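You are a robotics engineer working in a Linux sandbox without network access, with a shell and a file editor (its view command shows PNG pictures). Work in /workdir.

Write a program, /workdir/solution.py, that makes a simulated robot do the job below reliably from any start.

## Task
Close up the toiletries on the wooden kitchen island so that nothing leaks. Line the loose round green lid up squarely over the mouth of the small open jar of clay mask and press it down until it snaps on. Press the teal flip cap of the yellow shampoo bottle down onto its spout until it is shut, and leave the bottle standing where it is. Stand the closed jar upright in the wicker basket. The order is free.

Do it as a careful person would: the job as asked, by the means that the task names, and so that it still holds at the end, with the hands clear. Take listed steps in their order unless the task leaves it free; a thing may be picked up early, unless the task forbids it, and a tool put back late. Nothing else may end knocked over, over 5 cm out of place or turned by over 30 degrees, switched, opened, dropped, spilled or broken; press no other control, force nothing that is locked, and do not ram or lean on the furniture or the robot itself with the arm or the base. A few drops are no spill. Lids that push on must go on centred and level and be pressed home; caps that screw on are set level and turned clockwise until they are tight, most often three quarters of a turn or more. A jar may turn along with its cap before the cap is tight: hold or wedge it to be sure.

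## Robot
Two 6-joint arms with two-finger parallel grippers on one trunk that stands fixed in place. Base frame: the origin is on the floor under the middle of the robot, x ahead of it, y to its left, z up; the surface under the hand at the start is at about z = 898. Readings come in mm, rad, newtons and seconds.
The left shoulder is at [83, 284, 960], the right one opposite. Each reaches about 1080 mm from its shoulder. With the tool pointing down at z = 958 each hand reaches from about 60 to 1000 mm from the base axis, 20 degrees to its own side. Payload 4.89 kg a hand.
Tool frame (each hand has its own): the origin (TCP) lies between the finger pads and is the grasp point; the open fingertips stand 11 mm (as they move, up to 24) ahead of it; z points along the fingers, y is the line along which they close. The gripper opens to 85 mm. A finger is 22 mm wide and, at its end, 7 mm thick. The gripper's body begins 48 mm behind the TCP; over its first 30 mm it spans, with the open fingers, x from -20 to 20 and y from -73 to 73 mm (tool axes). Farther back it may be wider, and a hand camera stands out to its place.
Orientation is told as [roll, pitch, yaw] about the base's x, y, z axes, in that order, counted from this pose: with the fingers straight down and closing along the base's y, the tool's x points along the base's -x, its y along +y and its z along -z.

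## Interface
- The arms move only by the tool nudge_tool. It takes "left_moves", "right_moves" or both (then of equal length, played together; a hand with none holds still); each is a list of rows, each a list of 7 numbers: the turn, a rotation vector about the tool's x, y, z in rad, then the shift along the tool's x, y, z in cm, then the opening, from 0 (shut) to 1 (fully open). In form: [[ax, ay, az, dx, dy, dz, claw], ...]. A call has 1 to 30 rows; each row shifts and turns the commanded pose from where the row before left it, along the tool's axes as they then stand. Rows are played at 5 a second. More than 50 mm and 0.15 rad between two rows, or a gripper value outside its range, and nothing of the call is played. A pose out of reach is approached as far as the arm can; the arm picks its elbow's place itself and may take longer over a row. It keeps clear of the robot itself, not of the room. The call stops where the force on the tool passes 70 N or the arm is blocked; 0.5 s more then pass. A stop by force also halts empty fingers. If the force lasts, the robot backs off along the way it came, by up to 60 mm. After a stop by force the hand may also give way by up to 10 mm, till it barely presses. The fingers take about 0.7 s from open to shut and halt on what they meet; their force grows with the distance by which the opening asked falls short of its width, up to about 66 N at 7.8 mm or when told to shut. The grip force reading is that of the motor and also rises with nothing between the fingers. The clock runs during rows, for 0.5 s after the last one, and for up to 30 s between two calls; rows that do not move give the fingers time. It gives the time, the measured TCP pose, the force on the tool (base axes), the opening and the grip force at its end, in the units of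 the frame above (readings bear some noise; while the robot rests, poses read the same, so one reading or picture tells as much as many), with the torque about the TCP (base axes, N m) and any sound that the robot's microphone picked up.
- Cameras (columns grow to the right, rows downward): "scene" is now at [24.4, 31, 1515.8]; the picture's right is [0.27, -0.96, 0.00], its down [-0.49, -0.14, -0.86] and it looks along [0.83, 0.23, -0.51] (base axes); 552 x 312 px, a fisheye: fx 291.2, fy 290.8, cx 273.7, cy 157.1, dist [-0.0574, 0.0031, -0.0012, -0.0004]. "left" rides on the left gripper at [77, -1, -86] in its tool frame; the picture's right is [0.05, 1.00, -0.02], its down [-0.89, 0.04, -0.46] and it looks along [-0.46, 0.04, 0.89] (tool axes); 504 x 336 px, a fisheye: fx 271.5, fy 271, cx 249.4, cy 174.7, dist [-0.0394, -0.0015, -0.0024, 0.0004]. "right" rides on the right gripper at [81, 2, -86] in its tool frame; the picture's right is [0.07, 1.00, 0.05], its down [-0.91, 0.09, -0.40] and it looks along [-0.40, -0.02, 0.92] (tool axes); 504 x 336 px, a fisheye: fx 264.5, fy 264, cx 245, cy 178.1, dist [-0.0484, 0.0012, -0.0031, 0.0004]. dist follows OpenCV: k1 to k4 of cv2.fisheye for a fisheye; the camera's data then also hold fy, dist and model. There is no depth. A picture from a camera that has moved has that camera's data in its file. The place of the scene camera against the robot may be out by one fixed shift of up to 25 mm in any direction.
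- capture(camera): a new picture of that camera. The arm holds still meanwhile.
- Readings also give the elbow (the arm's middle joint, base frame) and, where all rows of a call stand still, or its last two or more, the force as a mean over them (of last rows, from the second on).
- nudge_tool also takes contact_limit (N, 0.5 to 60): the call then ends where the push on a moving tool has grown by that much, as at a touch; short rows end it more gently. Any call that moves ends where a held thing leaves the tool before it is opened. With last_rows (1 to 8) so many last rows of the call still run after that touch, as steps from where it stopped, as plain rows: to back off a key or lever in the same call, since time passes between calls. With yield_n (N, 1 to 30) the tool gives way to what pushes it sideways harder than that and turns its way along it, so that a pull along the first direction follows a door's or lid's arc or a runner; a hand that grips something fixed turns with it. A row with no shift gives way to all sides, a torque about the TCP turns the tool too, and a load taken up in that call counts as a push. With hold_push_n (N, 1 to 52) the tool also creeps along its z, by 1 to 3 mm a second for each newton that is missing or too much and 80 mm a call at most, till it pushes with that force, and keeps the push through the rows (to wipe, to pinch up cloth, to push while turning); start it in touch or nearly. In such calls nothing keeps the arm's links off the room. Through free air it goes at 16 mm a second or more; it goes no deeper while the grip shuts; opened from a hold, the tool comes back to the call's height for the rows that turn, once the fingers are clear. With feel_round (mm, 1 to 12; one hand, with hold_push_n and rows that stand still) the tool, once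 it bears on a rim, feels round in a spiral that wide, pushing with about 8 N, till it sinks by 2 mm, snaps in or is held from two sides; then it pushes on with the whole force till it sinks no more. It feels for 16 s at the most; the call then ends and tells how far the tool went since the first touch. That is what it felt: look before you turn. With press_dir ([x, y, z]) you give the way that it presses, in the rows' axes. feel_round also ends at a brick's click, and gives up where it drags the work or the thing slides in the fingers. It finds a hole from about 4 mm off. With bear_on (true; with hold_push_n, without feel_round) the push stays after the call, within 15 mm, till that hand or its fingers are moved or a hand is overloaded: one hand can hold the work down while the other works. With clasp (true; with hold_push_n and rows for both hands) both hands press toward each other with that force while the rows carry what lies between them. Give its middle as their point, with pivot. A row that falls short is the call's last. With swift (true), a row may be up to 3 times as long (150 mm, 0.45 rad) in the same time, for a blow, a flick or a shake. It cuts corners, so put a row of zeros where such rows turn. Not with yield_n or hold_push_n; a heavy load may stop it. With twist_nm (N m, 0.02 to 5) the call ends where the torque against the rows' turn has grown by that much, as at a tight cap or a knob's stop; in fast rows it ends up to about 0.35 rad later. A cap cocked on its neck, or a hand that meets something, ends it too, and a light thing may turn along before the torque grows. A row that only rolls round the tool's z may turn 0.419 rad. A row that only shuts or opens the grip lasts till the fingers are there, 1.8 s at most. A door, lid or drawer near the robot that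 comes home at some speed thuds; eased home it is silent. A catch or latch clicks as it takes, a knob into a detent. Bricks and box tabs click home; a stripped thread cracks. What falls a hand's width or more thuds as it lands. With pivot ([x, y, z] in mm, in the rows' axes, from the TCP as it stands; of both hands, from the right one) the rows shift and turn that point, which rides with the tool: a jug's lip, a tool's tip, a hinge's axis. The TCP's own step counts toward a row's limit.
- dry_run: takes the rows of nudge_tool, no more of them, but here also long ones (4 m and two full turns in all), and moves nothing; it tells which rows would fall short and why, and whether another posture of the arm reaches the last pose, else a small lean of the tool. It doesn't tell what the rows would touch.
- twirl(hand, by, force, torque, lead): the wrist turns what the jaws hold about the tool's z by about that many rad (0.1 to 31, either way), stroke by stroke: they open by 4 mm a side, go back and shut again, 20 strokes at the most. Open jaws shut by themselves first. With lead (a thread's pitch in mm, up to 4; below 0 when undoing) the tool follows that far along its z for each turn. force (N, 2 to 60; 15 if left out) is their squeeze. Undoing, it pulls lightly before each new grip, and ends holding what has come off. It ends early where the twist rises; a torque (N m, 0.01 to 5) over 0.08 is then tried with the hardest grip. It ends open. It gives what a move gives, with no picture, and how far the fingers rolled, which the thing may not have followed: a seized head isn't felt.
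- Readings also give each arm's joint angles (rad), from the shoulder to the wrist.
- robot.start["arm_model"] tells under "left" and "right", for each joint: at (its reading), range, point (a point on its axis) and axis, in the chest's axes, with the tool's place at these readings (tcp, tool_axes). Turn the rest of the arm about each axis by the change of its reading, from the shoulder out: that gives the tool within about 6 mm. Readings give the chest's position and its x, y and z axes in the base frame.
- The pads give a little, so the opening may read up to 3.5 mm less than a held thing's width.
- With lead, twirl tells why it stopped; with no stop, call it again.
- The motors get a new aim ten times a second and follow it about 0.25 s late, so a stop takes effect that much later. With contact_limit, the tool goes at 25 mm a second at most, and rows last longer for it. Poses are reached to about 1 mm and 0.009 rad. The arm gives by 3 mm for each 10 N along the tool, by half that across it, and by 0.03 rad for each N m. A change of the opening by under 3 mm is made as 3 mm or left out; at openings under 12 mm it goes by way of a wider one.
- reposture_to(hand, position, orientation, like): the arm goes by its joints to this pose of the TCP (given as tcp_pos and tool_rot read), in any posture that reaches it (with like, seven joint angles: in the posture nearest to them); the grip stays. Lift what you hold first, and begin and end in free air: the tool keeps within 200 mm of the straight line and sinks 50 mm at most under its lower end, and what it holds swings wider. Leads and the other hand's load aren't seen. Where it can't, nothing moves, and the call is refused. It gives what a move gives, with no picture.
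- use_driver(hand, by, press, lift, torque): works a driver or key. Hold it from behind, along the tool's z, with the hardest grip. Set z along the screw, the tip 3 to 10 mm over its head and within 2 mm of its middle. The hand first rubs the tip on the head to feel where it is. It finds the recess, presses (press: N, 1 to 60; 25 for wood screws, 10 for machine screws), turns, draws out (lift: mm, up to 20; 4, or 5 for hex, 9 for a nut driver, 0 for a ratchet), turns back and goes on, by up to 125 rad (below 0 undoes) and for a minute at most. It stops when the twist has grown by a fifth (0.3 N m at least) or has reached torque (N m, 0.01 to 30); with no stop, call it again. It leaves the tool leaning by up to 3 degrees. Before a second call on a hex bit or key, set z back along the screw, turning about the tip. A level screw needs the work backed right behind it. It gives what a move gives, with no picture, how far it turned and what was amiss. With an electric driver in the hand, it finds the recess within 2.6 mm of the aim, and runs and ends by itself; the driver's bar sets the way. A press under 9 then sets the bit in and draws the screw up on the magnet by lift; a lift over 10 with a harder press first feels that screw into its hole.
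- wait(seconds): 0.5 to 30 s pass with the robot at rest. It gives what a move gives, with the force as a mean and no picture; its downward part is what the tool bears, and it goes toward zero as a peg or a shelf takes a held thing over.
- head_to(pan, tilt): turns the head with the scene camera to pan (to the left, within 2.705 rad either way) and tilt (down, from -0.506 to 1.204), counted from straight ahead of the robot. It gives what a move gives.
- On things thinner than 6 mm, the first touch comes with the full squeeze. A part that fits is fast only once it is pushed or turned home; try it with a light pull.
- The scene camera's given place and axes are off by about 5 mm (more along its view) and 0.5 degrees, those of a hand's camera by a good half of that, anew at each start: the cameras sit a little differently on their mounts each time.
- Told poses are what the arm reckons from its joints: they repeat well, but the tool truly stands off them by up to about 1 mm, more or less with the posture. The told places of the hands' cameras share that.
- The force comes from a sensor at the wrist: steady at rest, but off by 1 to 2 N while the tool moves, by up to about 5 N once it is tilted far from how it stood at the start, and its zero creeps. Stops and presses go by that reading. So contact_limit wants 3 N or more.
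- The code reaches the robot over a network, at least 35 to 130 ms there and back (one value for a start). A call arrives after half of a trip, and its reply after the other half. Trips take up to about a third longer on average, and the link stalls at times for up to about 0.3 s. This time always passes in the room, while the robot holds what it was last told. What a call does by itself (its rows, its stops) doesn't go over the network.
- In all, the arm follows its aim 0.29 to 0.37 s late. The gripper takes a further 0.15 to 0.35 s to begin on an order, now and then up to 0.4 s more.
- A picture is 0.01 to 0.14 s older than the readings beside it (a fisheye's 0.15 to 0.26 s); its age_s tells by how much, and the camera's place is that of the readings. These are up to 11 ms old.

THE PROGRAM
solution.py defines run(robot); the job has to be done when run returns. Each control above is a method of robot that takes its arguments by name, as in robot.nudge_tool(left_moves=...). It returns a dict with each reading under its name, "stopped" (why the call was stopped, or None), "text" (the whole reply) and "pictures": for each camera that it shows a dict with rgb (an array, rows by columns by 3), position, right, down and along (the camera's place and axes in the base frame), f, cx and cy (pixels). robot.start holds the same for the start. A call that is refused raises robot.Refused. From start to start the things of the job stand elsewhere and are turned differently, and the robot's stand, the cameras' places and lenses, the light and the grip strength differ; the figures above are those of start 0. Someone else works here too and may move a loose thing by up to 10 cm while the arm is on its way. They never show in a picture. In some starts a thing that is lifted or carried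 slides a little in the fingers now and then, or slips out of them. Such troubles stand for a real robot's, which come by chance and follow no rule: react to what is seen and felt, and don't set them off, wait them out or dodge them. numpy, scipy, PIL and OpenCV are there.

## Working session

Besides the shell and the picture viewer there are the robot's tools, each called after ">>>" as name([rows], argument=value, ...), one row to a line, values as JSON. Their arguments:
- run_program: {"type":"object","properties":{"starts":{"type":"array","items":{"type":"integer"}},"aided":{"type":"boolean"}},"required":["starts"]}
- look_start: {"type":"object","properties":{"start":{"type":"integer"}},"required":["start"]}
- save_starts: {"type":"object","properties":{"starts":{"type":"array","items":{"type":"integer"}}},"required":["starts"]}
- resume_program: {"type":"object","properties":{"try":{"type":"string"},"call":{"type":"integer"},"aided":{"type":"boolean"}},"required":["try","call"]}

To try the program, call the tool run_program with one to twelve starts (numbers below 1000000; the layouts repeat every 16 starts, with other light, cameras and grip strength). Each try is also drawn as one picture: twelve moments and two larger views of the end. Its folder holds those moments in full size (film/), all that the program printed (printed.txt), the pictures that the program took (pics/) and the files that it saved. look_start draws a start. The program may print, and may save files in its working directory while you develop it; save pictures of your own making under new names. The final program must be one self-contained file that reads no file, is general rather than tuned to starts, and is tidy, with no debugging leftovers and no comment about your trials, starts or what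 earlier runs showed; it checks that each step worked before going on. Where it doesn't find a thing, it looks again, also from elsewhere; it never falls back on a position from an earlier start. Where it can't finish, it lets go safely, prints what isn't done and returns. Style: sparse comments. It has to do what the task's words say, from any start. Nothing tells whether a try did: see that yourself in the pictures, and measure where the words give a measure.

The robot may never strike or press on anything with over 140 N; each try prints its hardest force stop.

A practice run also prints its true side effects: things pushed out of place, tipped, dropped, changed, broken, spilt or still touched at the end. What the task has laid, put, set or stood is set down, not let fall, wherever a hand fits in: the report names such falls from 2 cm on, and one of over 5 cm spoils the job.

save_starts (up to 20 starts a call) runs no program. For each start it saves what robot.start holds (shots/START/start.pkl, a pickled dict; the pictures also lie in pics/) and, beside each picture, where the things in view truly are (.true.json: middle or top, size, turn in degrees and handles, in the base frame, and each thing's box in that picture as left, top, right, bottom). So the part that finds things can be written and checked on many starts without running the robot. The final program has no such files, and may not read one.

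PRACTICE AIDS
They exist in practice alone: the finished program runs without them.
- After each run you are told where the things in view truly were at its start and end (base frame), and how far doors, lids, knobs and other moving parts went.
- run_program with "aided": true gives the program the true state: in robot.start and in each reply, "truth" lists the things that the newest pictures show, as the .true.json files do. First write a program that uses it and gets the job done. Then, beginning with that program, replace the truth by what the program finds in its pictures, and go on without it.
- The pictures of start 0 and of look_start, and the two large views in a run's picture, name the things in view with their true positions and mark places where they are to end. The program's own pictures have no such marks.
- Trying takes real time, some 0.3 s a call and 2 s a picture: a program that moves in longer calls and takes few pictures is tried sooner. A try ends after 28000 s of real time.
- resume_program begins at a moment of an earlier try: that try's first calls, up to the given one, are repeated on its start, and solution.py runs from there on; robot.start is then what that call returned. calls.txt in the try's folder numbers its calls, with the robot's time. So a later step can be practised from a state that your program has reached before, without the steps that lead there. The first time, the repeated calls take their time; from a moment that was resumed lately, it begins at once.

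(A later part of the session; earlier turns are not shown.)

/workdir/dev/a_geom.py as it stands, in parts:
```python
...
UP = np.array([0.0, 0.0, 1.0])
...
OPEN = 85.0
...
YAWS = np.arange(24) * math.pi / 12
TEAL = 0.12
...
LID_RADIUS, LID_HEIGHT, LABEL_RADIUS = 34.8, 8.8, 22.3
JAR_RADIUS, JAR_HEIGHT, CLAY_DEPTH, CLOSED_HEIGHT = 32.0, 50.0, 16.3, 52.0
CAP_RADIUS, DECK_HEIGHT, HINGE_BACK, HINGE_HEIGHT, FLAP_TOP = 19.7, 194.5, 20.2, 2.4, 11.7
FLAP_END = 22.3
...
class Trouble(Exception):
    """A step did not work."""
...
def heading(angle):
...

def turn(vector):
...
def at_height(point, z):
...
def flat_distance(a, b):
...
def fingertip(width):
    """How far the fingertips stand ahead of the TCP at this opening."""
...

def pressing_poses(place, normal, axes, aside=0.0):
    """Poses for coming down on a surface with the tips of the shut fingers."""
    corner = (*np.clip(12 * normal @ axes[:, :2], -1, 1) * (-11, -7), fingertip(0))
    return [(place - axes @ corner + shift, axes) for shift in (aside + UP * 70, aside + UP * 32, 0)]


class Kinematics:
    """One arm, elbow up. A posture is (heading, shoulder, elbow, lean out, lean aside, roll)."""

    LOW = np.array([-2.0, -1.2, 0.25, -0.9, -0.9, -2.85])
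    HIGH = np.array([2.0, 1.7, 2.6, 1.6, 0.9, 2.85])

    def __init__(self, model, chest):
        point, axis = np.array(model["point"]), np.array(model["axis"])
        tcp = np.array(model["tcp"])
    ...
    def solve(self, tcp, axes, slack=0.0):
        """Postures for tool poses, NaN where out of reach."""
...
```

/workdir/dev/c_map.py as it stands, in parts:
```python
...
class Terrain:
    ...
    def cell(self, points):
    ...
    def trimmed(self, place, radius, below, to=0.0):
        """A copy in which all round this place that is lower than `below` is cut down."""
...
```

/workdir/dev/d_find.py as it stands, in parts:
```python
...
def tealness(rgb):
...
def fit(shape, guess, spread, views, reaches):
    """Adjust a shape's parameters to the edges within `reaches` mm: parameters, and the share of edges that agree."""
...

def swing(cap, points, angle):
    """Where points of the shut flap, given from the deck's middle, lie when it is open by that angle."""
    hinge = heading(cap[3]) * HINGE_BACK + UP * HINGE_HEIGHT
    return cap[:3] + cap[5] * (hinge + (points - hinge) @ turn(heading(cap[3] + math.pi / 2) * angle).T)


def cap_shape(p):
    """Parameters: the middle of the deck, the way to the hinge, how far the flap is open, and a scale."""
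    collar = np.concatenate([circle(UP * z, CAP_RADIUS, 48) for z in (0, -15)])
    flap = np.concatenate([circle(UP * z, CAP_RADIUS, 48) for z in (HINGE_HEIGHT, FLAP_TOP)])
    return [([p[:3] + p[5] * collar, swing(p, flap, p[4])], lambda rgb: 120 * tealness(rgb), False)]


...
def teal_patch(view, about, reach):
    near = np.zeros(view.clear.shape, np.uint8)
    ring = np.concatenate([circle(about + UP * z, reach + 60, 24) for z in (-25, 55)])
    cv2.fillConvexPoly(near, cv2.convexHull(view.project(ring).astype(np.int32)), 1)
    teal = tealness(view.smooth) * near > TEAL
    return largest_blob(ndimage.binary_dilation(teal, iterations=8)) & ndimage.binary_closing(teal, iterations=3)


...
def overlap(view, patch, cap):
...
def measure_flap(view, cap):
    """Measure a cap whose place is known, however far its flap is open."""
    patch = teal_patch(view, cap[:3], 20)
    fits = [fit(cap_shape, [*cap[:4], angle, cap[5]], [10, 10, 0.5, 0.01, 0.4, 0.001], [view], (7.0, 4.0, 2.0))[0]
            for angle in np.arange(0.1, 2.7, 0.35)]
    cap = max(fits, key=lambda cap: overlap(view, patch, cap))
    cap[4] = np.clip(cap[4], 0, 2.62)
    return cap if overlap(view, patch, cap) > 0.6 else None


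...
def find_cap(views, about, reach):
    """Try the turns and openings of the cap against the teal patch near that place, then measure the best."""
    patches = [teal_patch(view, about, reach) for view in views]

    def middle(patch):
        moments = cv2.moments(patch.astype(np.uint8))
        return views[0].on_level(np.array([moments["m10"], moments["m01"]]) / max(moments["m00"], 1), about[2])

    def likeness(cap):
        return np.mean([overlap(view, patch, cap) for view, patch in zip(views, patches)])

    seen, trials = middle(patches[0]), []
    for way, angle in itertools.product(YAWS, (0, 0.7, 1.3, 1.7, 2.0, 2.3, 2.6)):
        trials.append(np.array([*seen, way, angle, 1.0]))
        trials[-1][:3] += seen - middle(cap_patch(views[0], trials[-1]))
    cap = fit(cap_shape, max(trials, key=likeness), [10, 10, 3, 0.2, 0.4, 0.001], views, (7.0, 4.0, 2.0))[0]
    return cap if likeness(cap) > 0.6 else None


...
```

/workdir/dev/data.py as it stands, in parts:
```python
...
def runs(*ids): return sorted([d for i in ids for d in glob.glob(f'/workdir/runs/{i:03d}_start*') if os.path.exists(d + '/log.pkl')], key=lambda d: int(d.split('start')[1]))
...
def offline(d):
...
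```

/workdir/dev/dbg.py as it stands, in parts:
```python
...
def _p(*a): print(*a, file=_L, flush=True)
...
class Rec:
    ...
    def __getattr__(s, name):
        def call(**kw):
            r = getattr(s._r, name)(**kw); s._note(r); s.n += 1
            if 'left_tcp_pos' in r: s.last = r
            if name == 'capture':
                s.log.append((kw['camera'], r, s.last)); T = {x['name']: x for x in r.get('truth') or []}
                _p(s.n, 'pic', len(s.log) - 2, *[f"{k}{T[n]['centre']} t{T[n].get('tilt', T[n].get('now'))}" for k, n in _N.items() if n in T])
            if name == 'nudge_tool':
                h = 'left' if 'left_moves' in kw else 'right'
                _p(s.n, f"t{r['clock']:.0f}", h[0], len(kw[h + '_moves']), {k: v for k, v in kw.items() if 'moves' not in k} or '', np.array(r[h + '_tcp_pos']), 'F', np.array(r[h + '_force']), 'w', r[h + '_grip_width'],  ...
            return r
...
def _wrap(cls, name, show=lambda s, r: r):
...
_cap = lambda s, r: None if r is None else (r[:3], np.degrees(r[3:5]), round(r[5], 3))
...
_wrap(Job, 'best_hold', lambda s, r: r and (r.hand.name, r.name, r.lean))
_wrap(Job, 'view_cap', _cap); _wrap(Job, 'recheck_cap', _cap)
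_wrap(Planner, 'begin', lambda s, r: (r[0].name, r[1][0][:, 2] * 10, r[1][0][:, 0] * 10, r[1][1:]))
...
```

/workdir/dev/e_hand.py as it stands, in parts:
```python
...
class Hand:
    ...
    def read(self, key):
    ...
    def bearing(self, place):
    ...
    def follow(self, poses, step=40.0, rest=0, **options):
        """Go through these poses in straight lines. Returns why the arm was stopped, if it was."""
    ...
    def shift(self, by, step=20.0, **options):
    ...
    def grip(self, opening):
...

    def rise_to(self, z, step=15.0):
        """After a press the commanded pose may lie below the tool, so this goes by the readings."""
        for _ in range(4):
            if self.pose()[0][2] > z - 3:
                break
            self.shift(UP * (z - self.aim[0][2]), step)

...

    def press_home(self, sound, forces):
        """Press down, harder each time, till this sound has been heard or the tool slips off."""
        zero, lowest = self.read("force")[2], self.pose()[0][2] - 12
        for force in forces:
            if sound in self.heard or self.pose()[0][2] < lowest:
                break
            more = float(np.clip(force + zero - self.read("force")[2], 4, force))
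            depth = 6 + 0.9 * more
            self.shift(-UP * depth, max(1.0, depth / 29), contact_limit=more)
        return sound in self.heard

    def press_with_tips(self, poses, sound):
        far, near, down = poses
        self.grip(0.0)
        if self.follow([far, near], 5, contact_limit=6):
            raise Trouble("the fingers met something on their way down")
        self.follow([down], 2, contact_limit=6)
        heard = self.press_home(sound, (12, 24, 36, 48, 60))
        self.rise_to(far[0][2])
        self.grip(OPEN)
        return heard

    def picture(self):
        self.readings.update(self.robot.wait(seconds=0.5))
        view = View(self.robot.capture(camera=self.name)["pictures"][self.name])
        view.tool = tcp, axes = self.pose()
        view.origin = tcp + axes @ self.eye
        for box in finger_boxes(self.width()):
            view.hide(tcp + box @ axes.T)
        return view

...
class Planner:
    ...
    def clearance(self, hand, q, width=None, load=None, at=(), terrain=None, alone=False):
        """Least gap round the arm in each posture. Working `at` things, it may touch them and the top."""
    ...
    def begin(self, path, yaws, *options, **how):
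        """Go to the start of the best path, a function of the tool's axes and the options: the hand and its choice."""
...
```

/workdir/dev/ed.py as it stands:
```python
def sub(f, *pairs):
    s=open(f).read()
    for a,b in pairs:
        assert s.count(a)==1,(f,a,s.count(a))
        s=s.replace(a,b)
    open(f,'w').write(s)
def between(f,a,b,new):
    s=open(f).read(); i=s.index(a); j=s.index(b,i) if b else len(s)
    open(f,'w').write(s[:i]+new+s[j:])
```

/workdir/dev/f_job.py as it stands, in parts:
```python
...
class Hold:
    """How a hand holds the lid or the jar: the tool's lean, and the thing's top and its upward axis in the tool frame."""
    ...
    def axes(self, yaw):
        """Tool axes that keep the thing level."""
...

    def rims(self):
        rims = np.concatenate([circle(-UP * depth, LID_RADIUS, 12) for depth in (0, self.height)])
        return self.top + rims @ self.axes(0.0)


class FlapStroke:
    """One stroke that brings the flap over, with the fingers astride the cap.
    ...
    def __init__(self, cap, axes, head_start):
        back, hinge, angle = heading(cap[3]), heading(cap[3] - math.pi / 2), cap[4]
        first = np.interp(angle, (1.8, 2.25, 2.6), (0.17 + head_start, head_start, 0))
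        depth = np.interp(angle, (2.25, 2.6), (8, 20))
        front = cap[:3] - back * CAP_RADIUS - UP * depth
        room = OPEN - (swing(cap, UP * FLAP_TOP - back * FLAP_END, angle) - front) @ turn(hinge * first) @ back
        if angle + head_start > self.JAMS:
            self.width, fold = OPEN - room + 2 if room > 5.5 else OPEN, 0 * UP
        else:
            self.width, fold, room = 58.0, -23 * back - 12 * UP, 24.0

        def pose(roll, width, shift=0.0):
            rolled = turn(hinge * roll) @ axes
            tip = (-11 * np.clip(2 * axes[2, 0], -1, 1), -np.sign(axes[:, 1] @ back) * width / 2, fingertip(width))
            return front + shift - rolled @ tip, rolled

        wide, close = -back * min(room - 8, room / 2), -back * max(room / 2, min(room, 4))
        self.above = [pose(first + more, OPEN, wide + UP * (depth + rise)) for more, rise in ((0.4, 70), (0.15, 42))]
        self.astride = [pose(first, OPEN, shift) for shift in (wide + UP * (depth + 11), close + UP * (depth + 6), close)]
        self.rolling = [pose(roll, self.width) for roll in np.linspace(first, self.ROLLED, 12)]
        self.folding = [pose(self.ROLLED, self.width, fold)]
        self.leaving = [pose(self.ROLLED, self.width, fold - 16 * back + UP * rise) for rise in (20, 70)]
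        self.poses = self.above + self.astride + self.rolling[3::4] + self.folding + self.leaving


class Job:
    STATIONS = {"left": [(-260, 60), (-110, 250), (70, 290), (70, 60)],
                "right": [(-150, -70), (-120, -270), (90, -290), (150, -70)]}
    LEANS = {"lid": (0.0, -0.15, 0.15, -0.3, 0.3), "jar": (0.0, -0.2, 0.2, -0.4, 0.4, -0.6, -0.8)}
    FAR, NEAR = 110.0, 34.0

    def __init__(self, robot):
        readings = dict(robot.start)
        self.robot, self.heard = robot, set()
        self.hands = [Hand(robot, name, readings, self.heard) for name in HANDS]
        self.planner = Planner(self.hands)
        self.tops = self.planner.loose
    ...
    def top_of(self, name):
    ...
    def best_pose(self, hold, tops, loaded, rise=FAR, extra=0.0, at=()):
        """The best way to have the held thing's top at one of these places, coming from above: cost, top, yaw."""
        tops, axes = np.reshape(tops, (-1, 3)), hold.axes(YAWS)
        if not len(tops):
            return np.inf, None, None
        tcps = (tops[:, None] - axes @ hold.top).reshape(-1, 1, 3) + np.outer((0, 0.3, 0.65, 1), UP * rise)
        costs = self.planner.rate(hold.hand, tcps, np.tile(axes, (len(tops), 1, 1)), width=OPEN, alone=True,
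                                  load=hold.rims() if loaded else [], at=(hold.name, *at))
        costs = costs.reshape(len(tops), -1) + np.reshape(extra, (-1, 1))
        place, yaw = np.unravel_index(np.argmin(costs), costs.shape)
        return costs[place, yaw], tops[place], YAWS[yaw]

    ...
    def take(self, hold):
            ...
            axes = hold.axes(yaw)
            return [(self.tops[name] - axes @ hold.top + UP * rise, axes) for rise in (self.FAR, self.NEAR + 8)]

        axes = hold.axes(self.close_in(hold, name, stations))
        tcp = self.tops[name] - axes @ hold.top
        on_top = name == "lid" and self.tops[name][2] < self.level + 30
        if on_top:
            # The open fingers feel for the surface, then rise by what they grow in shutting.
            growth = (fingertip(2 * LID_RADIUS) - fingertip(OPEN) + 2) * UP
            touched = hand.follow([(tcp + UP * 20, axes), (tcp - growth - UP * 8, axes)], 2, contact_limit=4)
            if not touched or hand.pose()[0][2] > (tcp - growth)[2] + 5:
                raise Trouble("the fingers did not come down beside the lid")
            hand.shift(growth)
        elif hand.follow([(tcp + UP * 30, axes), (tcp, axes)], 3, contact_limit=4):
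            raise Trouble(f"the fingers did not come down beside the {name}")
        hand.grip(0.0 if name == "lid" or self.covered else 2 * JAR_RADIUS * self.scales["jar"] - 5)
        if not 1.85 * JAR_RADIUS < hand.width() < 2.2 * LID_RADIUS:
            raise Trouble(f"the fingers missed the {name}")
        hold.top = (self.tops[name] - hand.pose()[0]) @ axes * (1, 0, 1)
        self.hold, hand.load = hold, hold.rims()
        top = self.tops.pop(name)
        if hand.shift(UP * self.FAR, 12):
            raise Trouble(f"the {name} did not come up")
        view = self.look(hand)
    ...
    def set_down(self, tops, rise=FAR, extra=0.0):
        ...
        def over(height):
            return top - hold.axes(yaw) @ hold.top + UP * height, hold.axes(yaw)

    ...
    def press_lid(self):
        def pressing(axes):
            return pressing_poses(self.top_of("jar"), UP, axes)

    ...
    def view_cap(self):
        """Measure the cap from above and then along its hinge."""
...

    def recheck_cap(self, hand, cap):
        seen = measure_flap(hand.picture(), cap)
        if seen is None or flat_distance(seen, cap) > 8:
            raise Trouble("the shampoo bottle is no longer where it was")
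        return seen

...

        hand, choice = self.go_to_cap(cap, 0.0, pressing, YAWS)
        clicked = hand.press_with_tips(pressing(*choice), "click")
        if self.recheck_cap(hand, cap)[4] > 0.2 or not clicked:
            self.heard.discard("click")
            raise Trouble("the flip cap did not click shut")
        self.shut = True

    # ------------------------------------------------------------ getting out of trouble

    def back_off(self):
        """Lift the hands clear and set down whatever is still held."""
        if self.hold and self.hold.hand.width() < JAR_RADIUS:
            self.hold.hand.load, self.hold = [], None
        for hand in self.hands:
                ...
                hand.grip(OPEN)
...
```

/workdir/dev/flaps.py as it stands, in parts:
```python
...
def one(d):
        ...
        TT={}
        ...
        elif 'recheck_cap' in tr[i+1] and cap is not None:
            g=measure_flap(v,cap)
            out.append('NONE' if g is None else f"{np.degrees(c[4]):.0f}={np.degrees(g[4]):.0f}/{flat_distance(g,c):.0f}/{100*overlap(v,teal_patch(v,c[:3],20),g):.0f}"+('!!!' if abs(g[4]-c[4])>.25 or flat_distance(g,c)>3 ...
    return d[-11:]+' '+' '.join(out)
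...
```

View /tmp/m.png

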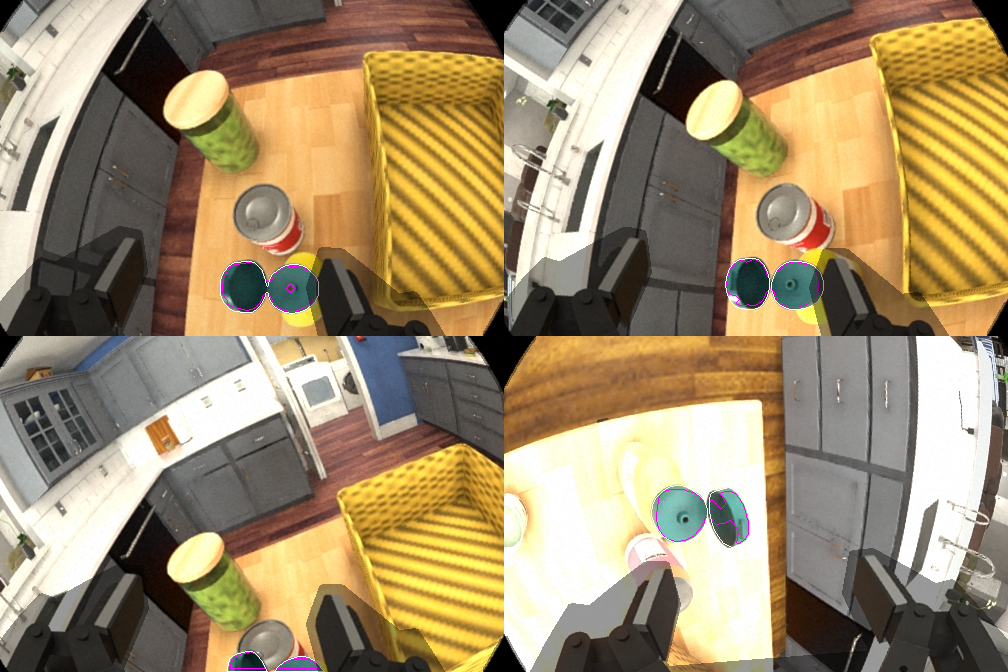

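```bash
cd /workdir && cat > /tmp/e.py <<'E'
exec(open('/workdir/dev/ed.py').read())
F='/workdir/dev/d_find.py'
sub(F,('''    return [([p[:3] + p[5] * collar, swing(p, flap, p[4])], lambda rgb: 120 * tealness(rgb), False)]
''','''    tab = np.array(list(itertools.product((-19, -23.7), (-6.5, 6.5), (HINGE_HEIGHT, 5.5)))) @ turn(-UP * p[3])
    solids = [p[:3] + p[5] * collar, swing(p, flap, p[4]), swing(p, tab, p[4])]
    return [(solids, lambda rgb: 120 * tealness(rgb), False)]
'''),
("teal = tealness(view.smooth) * near > TEAL\n","teal = tealness(view.smooth) * near > TEAL / 2\n"),
('''    """Measure a cap whose place is known, however far its flap is open."""''','''    """Measure a cap whose place is known and whose flap may have come over since."""'''),
('''            for angle in np.arange(0.1, 2.7, 0.35)]
    cap = max(fits, key=lambda cap: overlap(view, patch, cap))
    cap[4] = np.clip(cap[4], 0, 2.62)
    return cap if overlap(view, patch, cap) > 0.6 else None
''','''            for angle in np.arange(0.1, 2.7, 0.35)]
    seen = max(fits, key=lambda seen: overlap(view, patch, seen) - 0.1 * max(seen[4] - cap[4] - 0.1, 0))
    seen[4] = np.clip(seen[4], 0, 2.62)
    return seen if overlap(view, patch, seen) > 0.6 else None
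'''))
sub('/workdir/dev/flaps.py',("            g=measure_flap(v,cap)\n","            g=measure_flap(v,cap); cap[4]=c[4]\n"),("Pool(4)","Pool(2)"))
E
python3 /tmp/e.py; OMP_NUM_THREADS=1 python3 dev/flaps.py 17 18
```

```text
/017_start6 
   V[-0.7 -0.1 -0.8] -0 148=150 o0.85: 148=150/1/88 148=150/1/90 148=146/0/93 109=115/1/88 109=109/1/86 109=110/1/88 109=110/1/89 91=93/1/84 91=90/1/85 91=91/1/87 91=91/1/87 18=10/1/87 18=16/1/86 -0=0/1/83
017_start20 
   V[ 0.3  0.4 -0.4] -1 131=131 o0.85: 131=132/1/90 131=133/1/91 131=126/1/90 106=109/1/88 106=104/1/89 106=105/1/90 106=105/1/90 91=93/1/85 91=89/1/87 91=90/1/89 91=91/1/90 15=10/1/84 15=5/2/90 -0=0/1/88
017_start21 
   V[-0.2 -0.4  0. ] -1 146=147 o0.90: 146=150/0/92 146=148/0/94 146=135/0/96 114=150/1/93!!! 114=106/1/91 114=112/0/92 114=112/0/94 97=99/1/88 97=95/0/72 97=95/0/86 97=96/0/85 15=14/1/79 15=7/1/90 -0=0/1/87
017_start25 
   V[-0.8  0.2 -0.4] -1 124=124 o0.90: 124=124/1/93 124=121/1/95 124=117/1/95 99=101/1/92 99=97/1/93 99=97/1/94 99=97/1/95 14=6/1/90 14=7/0/94 -0=0/0/92
017_start26 
   V[-0.7  0.  -0. ] 1 103=104 o0.88:
017_start29 
   V[-0.6  0.7 -0.9] -0 139=139 o0.89: 139=140/1/94 139=142/0/95 139=140/1/93 104=108/1/95 104=103/0/94 104=103/0/94 104=103/1/95 90=93/1/93 90=89/0/92 90=89/1/92 90=89/1/95 17=11/0/92 17=1/2/94!!! -0=0/1/89
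018_start32 
   V[-0.3  0.3 -0.3] -1 110=110 o0.83: 110=107/1/95 110=106/1/95 110=111/0/94 92=91/1/82 92=90/0/93 NONE
018_start33 
   V[ 0.2  0.2 -1.1] 0 130=130 o0.85: 130=132/0/92 130=131/0/94 130=126/0/95 102=107/0/91 102=100/0/91 102=101/0/90 
   V[ 0.2  0.3 -0.8] -0 102=101 o0.90: 102=101/0/90 102=101/0/93 102=102/0/94 17=10/0/87 17=12/1/91 5=0/1/91 
   V[-0.   0.4 -0.9] -1 5=4 o0.89: 5=6/0/93 -0=3/0/92
018_start34 
   V[-1.1  0.7 -2. ] -1 107=108 o0.91: 107=105/1/94 107=106/1/94 107=105/0/94 88=87/1/95 88=85/1/92 38=31/1/92 
   V[0.1 1.7 0.7] 126 38=5 o0.79: 38=35/1/92 38=25/1/94 38=39/1/92 19=16/1/93 19=9/2/93 -0=0/1/91
018_start35 
   V[-1.1  0.2  1.4] -1 130=130 o0.86: 130=128/1/91 130=128/1/92 130=127/0/95 109=107/1/93 109=109/1/89 109=109/0/89 
   V[-0.9  0.2  1.3] -1 109=110 o0.87: 109=105/1/89 109=107/1/91 109=107/1/93 91=87/1/91 91=88/1/90 91=89/1/89 
   V[-1.   0.3  1.1] -1 91=92 o0.85: 91=88/1/87 91=89/0/90 91=89/1/92 19=10/1/90 19=6/1/91 0=0/0/88
018_start36 
   V[0.3 0.2 0.4] -1 131=132 o0.88: 131=130/2/90 131=131/1/92 131=133/1/90 104=106/0/87 104=102/1/88 104=103/0/89 104=103/0/90 86=83/1/85 86=85/1/85 86=86/0/87 86=86/1/87 18=13/0/82 18=7/2/89 -0=0/2/88
018_start37 
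   V[ 1.  -0.3 -1.1] -1 146=146 o0.90: 146=149/1/93 146=145/0/93 146=141/1/95 111=112/1/95 111=109/1/91 111=109/1/91 
   V[ 0.5 -1.  -1.6] -2 111=110 o0.90: 111=108/1/93 111=108/1/91 111=110/0/94 91=91/1/91 91=88/1/91 91=89/0/90 91=89/0/92 14=4/1/93 14=7/1/92 -0=0/1/89
018_start38 
   V[0.1 0.8 0.2] -1 148=148 o0.89: 148=150/1/92 148=150/1/92 148=147/1/94 111=114/1/92 111=111/1/89 111=111/1/94 111=113/1/94 91=93/1/87 91=91/0/86 91=91/1/88 91=92/1/89 18=11/1/91 18=18/1/92 -0=0/1/92
018_start39 
   V[ 0.7  1.  -0.9] -1 148=149 o0.91: 148=145/1/91 148=147/1/92 148=143/1/92 112=109/1/93 112=109/1/89 112=110/1/90 
   V[ 0.7  0.4 -1.5] -1 112=112 o0.93: 112=106/1/91 112=110/1/92 112=110/1/92 90=87/1/92 90=86/2/89 91=89/1/88 
   V[ 0.4  0.2 -1.2] -1 91=92 o0.90: 91=89/1/88 91=88/1/90 91=90/1/92 14=9/1/91 14=1/2/89 -0=0/1/85
018_start42 
   V[-1.2 -0.6  1.1] 0 103=104 o0.88: 103=102/1/92 103=102/1/93 103=103/1/95 94=95/1/93 94=96/1/89 94=94/1/91 94=95/1/94 21=15/0/91 21=8/2/94 5=2/1/91 
   V[-1.  -0.4  0.8] 0 5=5 o0.87: 5=0/0/88 5=0/2/85 
   V[-0.7  0.   2.2] -0 5=4 o0.88: 5=0/1/88 5=0/1/86 
   V[-0.8 -0.2  1.6] -0 5=4 o0.84: 5=0/0/88 5=0/1/86 
   V[-1.1 -0.2  1.9] 0 5=5 o0.85: 5=0/0/88 5=0/2/85
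018_start45 
   V[-0.1  0.2  0.4] 0 139=138 o0.94: 139=136/1/89 139=137/1/89 139=137/1/90 111=111/2/92 111=108/2/89 111=108/1/89 111=108/1/92 98=98/2/90 98=95/2/89 98=95/1/88 98=95/1/91 19=5/1/87!!! 19=2/2/96!!! -0=0/0/90
018_start46 
   V[-0.6  1.2 -0.6] -0 105=105 o0.92: 105=105/2/93 105=102/1/95 105=106/1/95 88=87/2/94 88=85/1/93 86=83/2/95 
   V[-0.9  1.4 -0.2] -1 86=86 o0.93: 86=83/2/93 86=86/1/94 86=86/1/95 16=16/1/95 16=7/2/93 -0=0/2/91
018_start47 
   V[ 0.5  0.1 -1.8] -0 139=139 o0.88: 139=140/0/90 139=139/1/91 139=135/0/92 105=107/0/89 105=103/0/88 105=103/0/90 105=103/0/91 86=87/1/85 86=85/0/88 86=86/1/89 86=86/1/90 18=10/1/88 18=17/0/86 -0=0/1/83
```

```bash
cd /workdir && cat > /tmp/e.py <<'E'
exec(open('/workdir/dev/ed.py').read())
sub('/workdir/dev/d_find.py',('''    cap = fit(cap_shape, max(trials, key=likeness), [10, 10, 3, 0.2, 0.4, 0.001], views, (7.0, 4.0, 2.0))[0]
''','''    cap = max((fit(cap_shape, trial, [10, 10, 3, 0.2, 0.4, 0.001], views, (7.0, 4.0, 2.0))[0]
               for trial in sorted(trials, key=likeness)[-8:]), key=likeness)
'''),("(0, 0.7, 1.3, 1.7, 2.0, 2.3, 2.6)","(0.1, 0.5, 0.9, 1.3, 1.7, 2.0, 2.3, 2.6)"))
between('/workdir/dev/a_geom.py','def pressing_poses','class Kinematics','''def pressing_poses(place, axes, aside=0.0):
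    """Poses for coming down on a place with the tips of the shut fingers."""
    edge = (-11 * np.clip(12 * axes[2, 0], -1, 1), 0, fingertip(0))
    return [(place - axes @ edge + shift, axes) for shift in (aside + UP * 70, aside + UP * 32, 0)]


''')
between('/workdir/dev/e_hand.py','    def press_home','    def picture','''    def press_home(self, sound, forces):
        """Press down, harder each time, till this sound has been heard or the tool slips off."""
        start = self.aim[0]
        for force in forces:
            if sound in self.heard or self.pose()[0][2] < start[2] - 12:
                break
            depth = 6 + 0.9 * force
            self.shift(at_height(start - self.aim[0], -depth), max(1.0, depth / 29), contact_limit=force)
        return sound in self.heard

    def press_with_tips(self, poses, sound):
        far, near, down = poses
        self.grip(0.0)
        if not self.follow([far, near], 5, contact_limit=6):
            self.follow([down], 2, contact_limit=6)
        if self.pose()[0][2] > down[0][2] + 10:
            raise Trouble("the fingers met something on their way down")
        heard = self.press_home(sound, (12, 24, 36, 48, 60))
        self.rise_to(far[0][2])
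        self.grip(OPEN)
        return heard

''')
sub('/workdir/dev/e_hand.py',('''    def rise_to(self''','''    def clasp(self, width, force):
        """Close on a thing of about this width, till the grip has that force or all that it can give."""
        for opening in (width - 1, width - 4.1, width - 7.2, 0.0):
            self.grip(opening)
            if self.read("grasp_force") > force:
                break

    def rise_to(self'''))
J='/workdir/dev/f_job.py'
sub(J,('pressing_poses(self.top_of("jar"), UP, axes)','pressing_poses(self.top_of("jar"), axes)'),
('''hand.grip(0.0 if name == "lid" or self.covered else 2 * JAR_RADIUS * self.scales["jar"] - 5)''',
 '''hand.clasp(2 * (LID_RADIUS if name == "lid" or self.covered else JAR_RADIUS), 22 if name == "lid" else 40)'''),
("fingertip(OPEN) + 2) * UP","fingertip(OPEN) + 1) * UP"))
between(J,'    def recheck_cap','    # ------------------------------------------------------------ getting out','''    def recheck_cap(self, hand, cap, tolerance=0.3):
        """Bring the cap's place up to date, and its flap's angle if that is out by more than the tolerance."""
        seen = measure_flap(hand.picture(), cap)
        if seen is None or flat_distance(seen, cap) > 8:
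            raise Trouble("the shampoo bottle is no longer where it was")
        cap[:2] = seen[:2]
        if abs(seen[4] - cap[4]) > tolerance:
            cap[4] = seen[4]

    def go_to_cap(self, cap, width, path, yaws, *options):
        terrain = self.planner.terrain.trimmed(cap[:3] + heading(cap[3]) * 14, 66, DECK_HEIGHT + 65, DECK_HEIGHT - 70)
        hand, choice = self.planner.begin(path, cap[3] + yaws, *options, width=width, terrain=terrain)
        self.recheck_cap(hand, cap)
        return hand, choice

    def fold_flap(self, cap):
        hand, choice = self.go_to_cap(cap, OPEN, lambda *choice: FlapStroke(cap, *choice).poses,
                                      YAWS[6::12], FlapStroke.HEAD_STARTS)

        def move(poses):
            if hand.follow(poses, 4, contact_limit=8):
                raise Trouble("the hand met something at the flip cap")

        move(FlapStroke(cap, *choice).above)
        self.recheck_cap(hand, cap)
        stroke = FlapStroke(cap, *choice)
        move(stroke.astride)
        self.recheck_cap(hand, cap)
        hand.grip(stroke.width)
        move(stroke.rolling)
        hand.follow(stroke.folding, 3, contact_limit=6)
        hand.grip(OPEN)
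        hand.follow(stroke.leaving, 8)
        self.recheck_cap(hand, cap, 0)

    def press_flap(self, cap):
        def pressing(axes):
            back = heading(cap[3])
            return pressing_poses(cap[:3] - 15 * back + UP * (FLAP_TOP + 2), axes, 18 * back)

        hand, choice = self.go_to_cap(cap, 0.0, pressing, YAWS)
        if cap[4] < FlapStroke.FOLDED:
            clicked = hand.press_with_tips(pressing(*choice), "click")
            self.recheck_cap(hand, cap, 0)
            self.shut = clicked and cap[4] < 0.25

    def shut_cap(self):
        cap = self.view_cap()
        for _ in range(6):
            if cap[4] < FlapStroke.FOLDED:
                self.press_flap(cap)
            else:
                self.heard.discard("click")
                self.fold_flap(cap)
            if self.shut:
                return
        raise Trouble("the flip cap did not click shut")

''')
sub('/workdir/dev/dbg.py',("_wrap(Job, 'recheck_cap', _cap)","""_wrap(Job, 'fold_flap'); _wrap(Job, 'press_flap')
_mf = measure_flap
def measure_flap(*a):
    r = _mf(*a); _p('  >> recheck_cap', _cap(0, r)); return r"""),("'w', r[h + '_grip_width'],","'w', r[h + '_grip_width'], round(r[h + '_grasp_force']),"))
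E
python3 /tmp/e.py; OMP_NUM_THREADS=1 python3 dev/flaps.py 18 | grep -o 'V[^:]*:' | tr '\n' ' '; cat dev/exp_base.py; sh dev/tr.sh 018_start47 | grep -B22 -A12 '!! set_down' | sed -E 's/ bot\[.*//' | cut -c1-160
```

```text
V[-0.4  0.3 -0.3] -1 110=110 o0.83: V[ 0.2  0.2 -1.1] -0 130=130 o0.85: V[ 0.2  0.3 -0.8] -0 102=101 o0.90: V[ 0.   0.8 -0.9] 24 5=1 o0.90: V[-1.1  0.7 -2. ] -1 107=108 o0.91: V[-1.   0.3 -1.9] 357 38=39 o0.92: V[-1.1  0.2  1.4] -1 130=130 o0.86: V[-0.9  0.2  1.3] -1 109=110 o0.87: V[-1.   0.3  1. ] -1 91=92 o0.85: V[0.4 0.2 0.3] -1 131=131 o0.88: V[ 1.  -0.4 -1.1] -1 146=146 o0.90: V[ 0.6 -1.  -1.6] -2 111=110 o0.91: V[0.1 0.8 0.2] -1 148=148 o0.90: V[ 0.7  1.  -0.9] -1 148=149 o0.91: V[ 0.7  0.4 -1.4] -1 112=112 o0.93: V[ 0.4  0.2 -1.2] -1 91=92 o0.90: V[-1.2 -0.6  1.2] 0 103=104 o0.88: V[-0.1 -0.3  6.7] 231 5=-28 o0.87: V[0.  0.  7.7] 215 5=-26 o0.88: V[-0.1 -0.2  7.1] 221 5=-26 o0.85: V[-0.4 -0.1  7.7] 215 5=-26 o0.85: V[-0.1  0.2  0.4] 0 139=138 o0.94: V[-0.6  1.2 -0.6] -0 105=105 o0.92: V[-0.9  1.4 -0.2] -1 86=86 o0.92: V[ 0.5  0.1 -1.8] -0 139=139 o0.88: 
np.set_printoptions(precision=1, suppress=True, linewidth=200)
def bare(robot, name):
    rd = dict(robot.wait(seconds=0.5))
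    h = Hand.__new__(Hand); h.robot, h.name, h.readings = robot, name, rd
    h.aim = h.pose(); h.opening = OPEN if h.width() > 80 else 0.0; h.load = []; h.heard = ''
    return h
def peek(robot, h, tag=''):
    r = robot.capture(camera=h.name); T = {t['name']: t for t in r.get('truth') or []}
    b, f = T.get('junior shampoo bottle'), T.get('junior shampoo bottle flip lid')
    print(tag, h.pose()[0], h.read('force'), b and (b['centre'], b['tilt'], b['yaw']), f and (f['now'], f['pivot']), h.heard)
def pinch_pose(cap, axes0, alpha, w, gap=0.0):
    back = heading(cap[3]); R = turn(-alpha * heading(cap[3] + math.pi / 2)); axes = R @ axes0
    A = cap[:3] - back * (CAP_RADIUS + gap) - UP * 8
    return A + R @ back * w / 2 - axes @ (-11 * np.clip(2 * axes0[2, 0], -1, 1), 0, fingertip(w)), axes
def pinch_for(cap, angle, s):
    back = heading(cap[3]); A = cap[:3] - back * CAP_RADIUS - UP * 8
    d = swing(cap, UP * FLAP_TOP - back * CAP_RADIUS, angle) - A; n = np.linalg.norm(d)
    return math.atan2(d[2], d @ back) - math.asin(s / n), math.sqrt(n * n - s * s)
150 t271 l 14 {'lim': 8.0} [522.3  91.1 968.7] F [-0.9 -0.1  0.9] w 72.0 {'heard': 'snap'} stopped in row 6 (left hand): touch
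151 t273 l 1  [522.5  91.  968.7] F [-0.5 -0.2  0.3] w 85.1  
152 t275 l 6  [ 522.2   91.3 1058.3] F [ 0.5 -0.6 -0.7] w 85.1  
  >> put_lid_on None cpu 1.0
  >> close_jar None cpu 1.0
  >> best_hold ('left', 'jar', -0.6)
  >> best_hold ('left', 'jar', -0.6)
153 t277 l 5  [ 523.    92.3 1066.7] F [ 0.9  0.  -0.7] w 85.1  
155 pic 37 lid[523.0, 92.0, 955.0] t0 jar[523.0, 92.0, 932.0] t0
  >> look None
  >> sight (0.9, {'jar': ([522.9,  91.9, 960.5])}, {'lid': 0.989, 'jar': 0.991})
156 t282 l 14 {'lim': 8} [522.8  93.3 999.2] F [0.6 0.1 0.8] w 85.1  
158 pic 38 lid[523.0, 92.0, 955.0] t0 jar[523.0, 92.0, 932.0] t0
  >> look None
  >> sight (0.3, {'jar': ([522.7,  92.2, 960.5])}, {'lid': 0.989, 'jar': 0.991})
  >> sight (0.1, {'jar': ([522.8,  92.1, 960.9])}, {'lid': 0.987, 'jar': 0.991})
159 t286 l 14 {'lim': 4} [522.7  93.3 957.4] F [0.6 0.3 0.4] w 85.1  
160 t289 l 1  [522.6  93.5 957.7] F [0.3 0.1 0.5] w 71.5  
161 t292 l 10  [ 522.5   93.5 1067.3] F [ 0.1  0.  -3.4] w 71.5  
163 pic 39 lid[522.0, 92.0, 1065.0] t0 jar[522.0, 92.0, 1041.0] t0
  >> look (([ 2.5, -0. , -1.1]), ([ 32.3,  -0.3, -47.3]), ([ 522.5,   91.9, 1070.2]))
  >> take None
  !! set_down there is no room to set the jar down
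  !! stow_jar there is no room to set the jar down
164 t294 l 4  [ 522.6   93.7 1117.9] F [ 0.3 -0.1 -2.8] w 71.5  
165 t296 l 4  [ 584.4   97.6 1073. ] F [-0.6 -0.3 -2.6] w 71.5  
167 pic 40 lid[584.0, 96.0, 1071.0] t0 jar[584.0, 96.0, 1047.0] t0
  >> look (([ 2.4, -0.1, -1.2]), ([ 32.6,  -0.4, -47.1]), ([ 584.3,   96.2, 1075.7]))
168 t302 l 19 {'lim': 6} [584.9  96.3 984.3] F [ 0.8  0.  -2.7] w 71.5  
170 pic 41 lid[585.0, 95.0, 982.0] t1 jar[585.0, 95.0, 958.0] t1
  >> look (([ 2.4, -0. , -1. ]), ([ 32.6,  -0.5, -47.1]), ([584.8,  95. , 986.5]))
171 t307 l 18 {'lim': 4} [584.2  98.1 958.1] F [ 1.3  0.8 -2.3] w 71.5  stopped in row 16 (left hand): touch
172 t308 l 1  [584.2  98.1 958.3] F [1.  0.5 0.4] w 85.1  
173 t311 l 8  [ 583.7   97.8 1072.7] F [ 1.1 -0.4 -0.6] w 85.1  
175 pic 42 lid[585.0, 97.0, 955.0] t0 jar[585.0, 97.0, 932.0] t0
```

```bash
cd /workdir && cat > /tmp/e.py <<'E'
exec(open('/workdir/dev/ed.py').read())
sub('/workdir/dev/d_find.py',("turn(heading(cap[3] + math.pi / 2) * angle).T)","turn(heading(cap[3] + math.pi / 2) * max(cap[4], 0)).T)"),
("def swing(cap, points, angle):","def swing(cap, points):"),("lie when it is open by that angle.","lie with the flap as it is."),
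("swing(p, flap, p[4]), swing(p, tab, p[4])","swing(p, flap), swing(p, tab)"))
sub('/workdir/dev/f_job.py',("back * FLAP_END, angle)","back * FLAP_END)"))
E
python3 /tmp/e.py; cat > dev/stow.py <<'E'
exec(open('/workdir/dev/data.py').read())
seen=set()
for d in runs(18)+runs(12)+runs(10):
    n=int(d.split('start')[1])%16
    if n in seen: continue
    seen.add(n)
    job,vs,T=offline(d); job.tops.pop('lid'); job.covered=True
    inset=job.basket[::3,::3]; places=job.planner.terrain.grid[::3,::3][inset>72]+UP*(CLOSED_HEIGHT+3)
    how={"rise":175.0,"extra":np.maximum(110-inset[inset>72],0)/4}; out=[]
    for h in job.hands:
        out.append(h.name[0])
        for lean in (0.4,0.2,0,-.2,-.4,-.6,-.8,-1.0):
            H=Hold(h,'jar',lean); a=job.best_pose(H,job.tops['jar'],False)[0]; b=job.best_pose(H,places,True,**how)[0]
            out.append(f"{a:3.0f}/{b:3.0f}")
    print(f'{n:2d}',' '.join(out))
E
python3 dev/stow.py
```

```text
 0 l   4/ 47   3/inf   3/inf  20/ 17  11/  8   6/  9   7/ 24   9/inf r inf/ 52 inf/inf inf/inf inf/ 26 inf/ 10 inf/ 20 inf/ 54 inf/inf
 1 l   3/inf   3/inf   3/inf   4/inf   6/inf   7/inf   7/inf   8/inf r   3/  4   3/  3   2/  4   4/  4   5/  5   6/  5   7/  6   8/ 40
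 2 l   3/inf   3/inf   3/inf   4/inf   4/inf   4/inf   5/inf   7/inf r   3/ 11   3/ 40   3/ 35   4/ 11   4/  6   5/ 11   6/ 27   7/inf
 3 l   3/inf   3/inf   3/inf  13/inf   6/inf   6/inf   7/inf   8/inf r inf/inf inf/inf inf/inf inf/inf inf/ 30 inf/ 20  20/ 43  14/inf
 4 l  22/inf  39/inf inf/inf  35/inf  23/inf   7/inf   6/inf   8/inf r   3/  5   3/  8   2/ 10  10/  6   7/  6   5/  7   6/ 16   8/inf
 5 l   3/inf   3/inf   2/inf   3/inf   4/ 47   5/ 27   5/ 53   7/inf r   3/  4   3/  3  12/  3   4/  4   4/  5   6/  5   7/  6   8/ 31
 6 l   4/inf   3/inf   3/inf   3/inf   3/inf   4/inf   5/inf   7/inf r   3/inf   3/inf   3/inf   4/inf   4/ 82   4/ 38   4/ 96   7/inf
 7 l  55/inf  54/inf  53/inf inf/inf  77/inf  61/inf inf/inf inf/inf r inf/ 10 inf/ 30 inf/ 24 inf/  6 inf/  6  61/  7 inf/ 13 inf/inf
10 l   4/inf   4/inf   4/inf   5/inf   5/inf   5/inf   6/inf   7/inf r   3/inf   2/inf   2/inf   2/inf   3/ 41   4/ 31   5/ 67   5/inf
13 l   3/inf   2/inf   3/inf   4/inf   4/inf   5/inf   5/inf   7/inf r   4/  6   3/ 10   3/  9   4/  6   5/  6   6/  7   7/ 14   8/inf
14 l   4/inf   3/inf   3/inf   3/inf   4/inf   4/inf   5/inf   6/inf r   3/inf   3/inf inf/inf   4/inf   4/ 53   5/ 47   6/ 89   8/inf
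15 l   4/inf   4/inf   3/inf   4/inf   4/inf   5/ 90   5/inf   6/inf r   3/inf   2/inf   1/inf   2/inf   3/inf   4/inf   4/ 77   5/inf
 8 l   4/inf   8/inf inf/inf  84/inf  17/inf   5/inf   6/inf   7/inf r   4/  5   3/  4   5/  5  30/  5  20/  5   7/  6   6/ 18   8/inf
 9 l   4/inf   4/inf   3/inf   3/inf   4/inf   5/inf   6/inf  15/inf r   5/inf   5/inf   8/inf   4/inf   4/ 96   5/ 48   7/101  37/inf
12 l   3/inf   2/inf   2/inf   2/inf   3/inf   5/inf   6/inf   8/inf r   3/inf   2/inf   2/inf   3/inf   4/ 94   5/ 73   6/inf   7/inf
11 l   4/  7   4/  8   3/  9   4/  8   4/  8   5/  9   6/ 26  10/inf r   3/  3   3/  3   8/  3   3/  3   3/  4   4/  5   7/  8   8/ 34
```

```bash
cd /workdir && cat > dev/stow.py <<'E'
exec(open('/workdir/dev/data.py').read())
seen=set()
for d in runs(18)+runs(12)+runs(10):
    n=int(d.split('start')[1])%16
    if n in seen or n not in (6,9,12,14,15,10): continue
    seen.add(n)
    job,vs,T=offline(d); job.tops.pop('lid'); job.covered=True
    for lim,st in ((72,3),(52,2)):
      inset=job.basket[::st,::st]; places=job.planner.terrain.grid[::st,::st][inset>lim]+UP*(CLOSED_HEIGHT+3)
      how={"rise":175.0,"extra":np.maximum(110-inset[inset>lim],0)/4}; out=[]; t=time.process_time()
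      for h in job.hands:
        for lean in (0.6,0.4,0.2,0,-.2,-.3,-.4,-.5,-.6,-.7,-.8,-.9):
            H=Hold(h,'jar',lean); b,top,yaw=job.best_pose(H,places,True,**how)
            if np.isfinite(b):
                ax=H.axes(yaw); q=h.arm.solve(top-ax@H.top+np.outer((0,.3,.65,1),UP*175),np.array([ax]*4))
                g=job.planner.clearance(h,q,width=OPEN,alone=True,load=H.rims(),at=('jar',))
                out.append(f"{h.name[0]}{lean}:{b:.0f}(i{job.basket[job.planner.terrain.cell(top)]:.0f} g{g.min():.0f} e{q[0,2]:.2f},{q[-1,2]:.2f})")
      print(f'{n:2d}',lim,' '.join(out),round(time.process_time()-t,1))
E
python3 dev/stow.py
```

```text
 6 72 r0.6:80(i131 g10 e0.76,0.29) r-0.4:82(i97 g9 e0.88,0.42) r-0.5:43(i114 g22 e0.83,0.37) r-0.6:38(i137 g24 e0.81,0.40) r-0.7:65(i137 g12 e0.85,0.51) r-0.8:96(i131 g4 e0.76,0.39) 0.2
 6 52 r0.6:66(i127 g14 e0.75,0.28) r-0.4:78(i95 g11 e0.85,0.34) r-0.5:33(i121 g30 e0.78,0.26) r-0.6:32(i121 g25 e0.90,0.54) r-0.7:54(i117 g16 e0.91,0.60) r-0.8:87(i117 g5 e0.99,0.73) 0.3
10 72 r0.6:75(i122 g8 e0.91,0.56) r-0.3:91(i83 g6 e0.92,0.44) r-0.4:41(i114 g25 e0.82,0.27) r-0.5:31(i121 g25 e0.93,0.53) r-0.6:31(i139 g26 e0.90,0.53) r-0.7:43(i122 g20 e0.89,0.54) r-0.8:67(i103 g13 e0.79,0.39) 0.2
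10 52 r0.6:57(i121 g14 e0.86,0.48) r-0.3:58(i94 g18 e0.87,0.34) r-0.4:41(i114 g25 e0.82,0.27) r-0.5:24(i136 g35 e0.81,0.32) r-0.6:32(i128 g25 e0.94,0.59) r-0.7:43(i108 g25 e0.77,0.27) r-0.8:70(i104 g14 e0.74,0.29) 0.3
14 72 r0.6:85(i138 g7 e0.81,0.37) r-0.3:98(i87 g6 e0.86,0.29) r-0.4:53(i104 g18 e0.87,0.37) r-0.5:43(i111 g23 e0.82,0.32) r-0.6:47(i128 g21 e0.80,0.35) r-0.7:58(i94 g17 e0.82,0.41) r-0.8:89(i77 g7 e0.86,0.52) 0.2
14 52 r0.6:71(i116 g13 e0.77,0.27) r-0.3:96(i76 g6 e0.91,0.42) r-0.4:62(i105 g16 e0.85,0.34) r-0.5:37(i128 g27 e0.80,0.29) r-0.6:35(i116 g24 e0.89,0.51) r-0.7:52(i94 g22 e0.76,0.27) r-0.8:91(i94 g6 e0.84,0.49) 0.3
15 72 l-0.6:90(i110 g7 e0.78,0.26) r-0.7:74(i110 g10 e0.84,0.46) r-0.8:77(i110 g10 e0.77,0.37) 0.2
15 52 l-0.4:106(i78 g4 e0.86,0.33) l-0.5:101(i94 g6 e0.81,0.26) l-0.6:87(i110 g8 e0.81,0.32) l-0.7:90(i126 g6 e0.80,0.39) r-0.7:73(i110 g9 e0.86,0.49) r-0.8:74(i126 g10 e0.82,0.48) 0.2
 9 72 r0.6:76(i115 g10 e0.82,0.38) r-0.4:96(i94 g5 e0.91,0.44) r-0.5:68(i105 g12 e0.87,0.42) r-0.6:48(i126 g19 e0.85,0.43) r-0.7:65(i115 g13 e0.84,0.45) r-0.8:101(i105 g5 e0.74,0.28) 0.2
 9 52 r0.6:76(i123 g11 e0.77,0.27) r-0.4:85(i98 g9 e0.86,0.35) r-0.5:57(i109 g16 e0.88,0.44) r-0.6:48(i116 g18 e0.89,0.49) r-0.7:70(i108 g11 e0.88,0.52) r-0.8:91(i108 g4 e1.04,0.79) 0.2
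12 72 r-0.4:94(i100 g7 e0.82,0.27) r-0.5:73(i120 g11 e0.82,0.33) r-0.6:73(i98 g13 e0.79,0.31) r-0.7:94(i111 g6 e0.75,0.30) 0.1
12 52 r-0.4:94(i100 g7 e0.82,0.27) r-0.5:75(i98 g11 e0.84,0.36) r-0.6:80(i93 g10 e0.83,0.41) r-0.7:94(i111 g6 e0.75,0.30) 0.3
```

```bash
cd /workdir && cat > /tmp/e.py <<'E'
exec(open('/workdir/dev/ed.py').read())
J='/workdir/dev/f_job.py'
sub(J,('''    def rims(self):''','''    def way_up(self, place, rise):
        """The shift that lifts the thing off a place; a high lift draws toward the shoulder, to stay in reach."""
        return UP * rise - heading(self.hand.bearing(place)) * np.interp(rise, (110, 175), (0, 45))

    def rims(self):'''),
("np.outer((0, 0.3, 0.65, 1), UP * rise)","np.outer((0, 0.3, 0.65, 1), hold.way_up(tops[0], rise))"),
("return top - hold.axes(yaw) @ hold.top + UP * height, hold.axes(yaw)","return top - hold.axes(yaw) @ hold.top + hold.way_up(top, height), hold.axes(yaw)"),
('(0.0, -0.2, 0.2, -0.4, 0.4, -0.6, -0.8)','(0.0, -0.2, 0.2, -0.3, -0.4, 0.4, -0.5, -0.6, 0.6, -0.7, -0.8, -0.9)'))
sub('/workdir/dev/stow.py',("UP*175","H.way_up(top,175)"),("((72,3),(52,2))","((66,2),)"))
E
python3 /tmp/e.py; python3 dev/stow.py
```

```text
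 6 66 l-0.5:67(i105 g15 e0.43,0.28) l-0.6:60(i124 g17 e0.40,0.33) l-0.7:59(i137 g17 e0.35,0.35) l-0.8:83(i107 g9 e0.34,0.41) r0.6:43(i124 g20 e0.64,0.57) r0.4:53(i113 g20 e0.47,0.26) r-0.2:73(i79 g15 e0.57,0.30) r-0.3:30(i110 g28 e0.60,0.41) r-0.4:15(i137 g50 e0.49,0.32) r-0.5:14(i137 g37 e0.61,0.50) r-0.6:28(i133 g28 e0.58,0.48) r-0.7:42(i113 g21 e0.55,0.46) r-0.8:73(i109 g10 e0.61,0.57) r-0.9:102(i89 g5 e0.38,0.32) 0.3
10 66 r0.6:60(i92 g16 e0.52,0.39) r0.4:38(i132 g25 e0.48,0.28) r-0.2:32(i103 g32 e0.54,0.25) r-0.3:16(i114 g36 e0.67,0.48) r-0.4:8(i136 g44 e0.71,0.56) r-0.5:11(i129 g40 e0.63,0.49) r-0.6:17(i117 g37 e0.56,0.43) r-0.7:28(i119 g28 e0.54,0.46) r-0.8:43(i108 g21 e0.57,0.48) r-0.9:79(i104 g9 e0.49,0.45) 0.3
14 66 r0.6:54(i105 g18 e0.52,0.40) r0.4:49(i121 g21 e0.48,0.25) r-0.2:59(i87 g18 e0.63,0.37) r-0.3:19(i110 g35 e0.62,0.42) r-0.4:13(i128 g37 e0.65,0.49) r-0.5:13(i128 g40 e0.60,0.46) r-0.6:24(i116 g31 e0.56,0.44) r-0.7:53(i105 g17 e0.79,0.73) r-0.8:90(i94 g6 e0.84,0.82) 0.3
15 66 l-0.2:80(i78 g9 e0.65,0.38) l-0.3:44(i94 g25 e0.59,0.33) l-0.4:45(i110 g22 e0.57,0.35) l-0.5:37(i110 g25 e0.59,0.41) l-0.6:34(i126 g26 e0.58,0.45) l-0.7:43(i98 g24 e0.51,0.38) l-0.8:78(i98 g10 e0.57,0.50) l-0.9:102(i66 g6 e0.47,0.39) r0.6:96(i114 g4 e0.44,0.33) r-0.4:77(i94 g12 e0.55,0.33) r-0.5:43(i110 g21 e0.61,0.46) r-0.6:24(i126 g32 e0.53,0.43) r-0.7:41(i126 g21 e0.67,0.63) r-0.8:60(i110 g14 e0.52,0.47) 0.3
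 9 66 r0.6:61(i130 g14 e0.52,0.41) r0.4:70(i130 g13 e0.50,0.30) r-0.2:96(i80 g7 e0.59,0.31) r-0.3:46(i109 g22 e0.57,0.33) r-0.4:20(i134 g41 e0.50,0.27) r-0.5:22(i134 g32 e0.60,0.48) r-0.6:34(i123 g28 e0.49,0.33) r-0.7:56(i137 g18 e0.47,0.37) r-0.8:86(i115 g6 e0.69,0.65) 0.2
12 66 l-0.6:71(i120 g13 e0.41,0.31) l-0.7:69(i116 g12 e0.51,0.49) l-0.8:92(i116 g4 e0.62,0.64) r-0.2:96(i86 g7 e0.58,0.30) r-0.3:33(i113 g29 e0.54,0.29) r-0.4:35(i107 g25 e0.59,0.41) r-0.5:44(i107 g20 e0.75,0.63) r-0.6:63(i102 g13 e0.74,0.66) r-0.7:86(i111 g6 e0.75,0.71) 0.3
```

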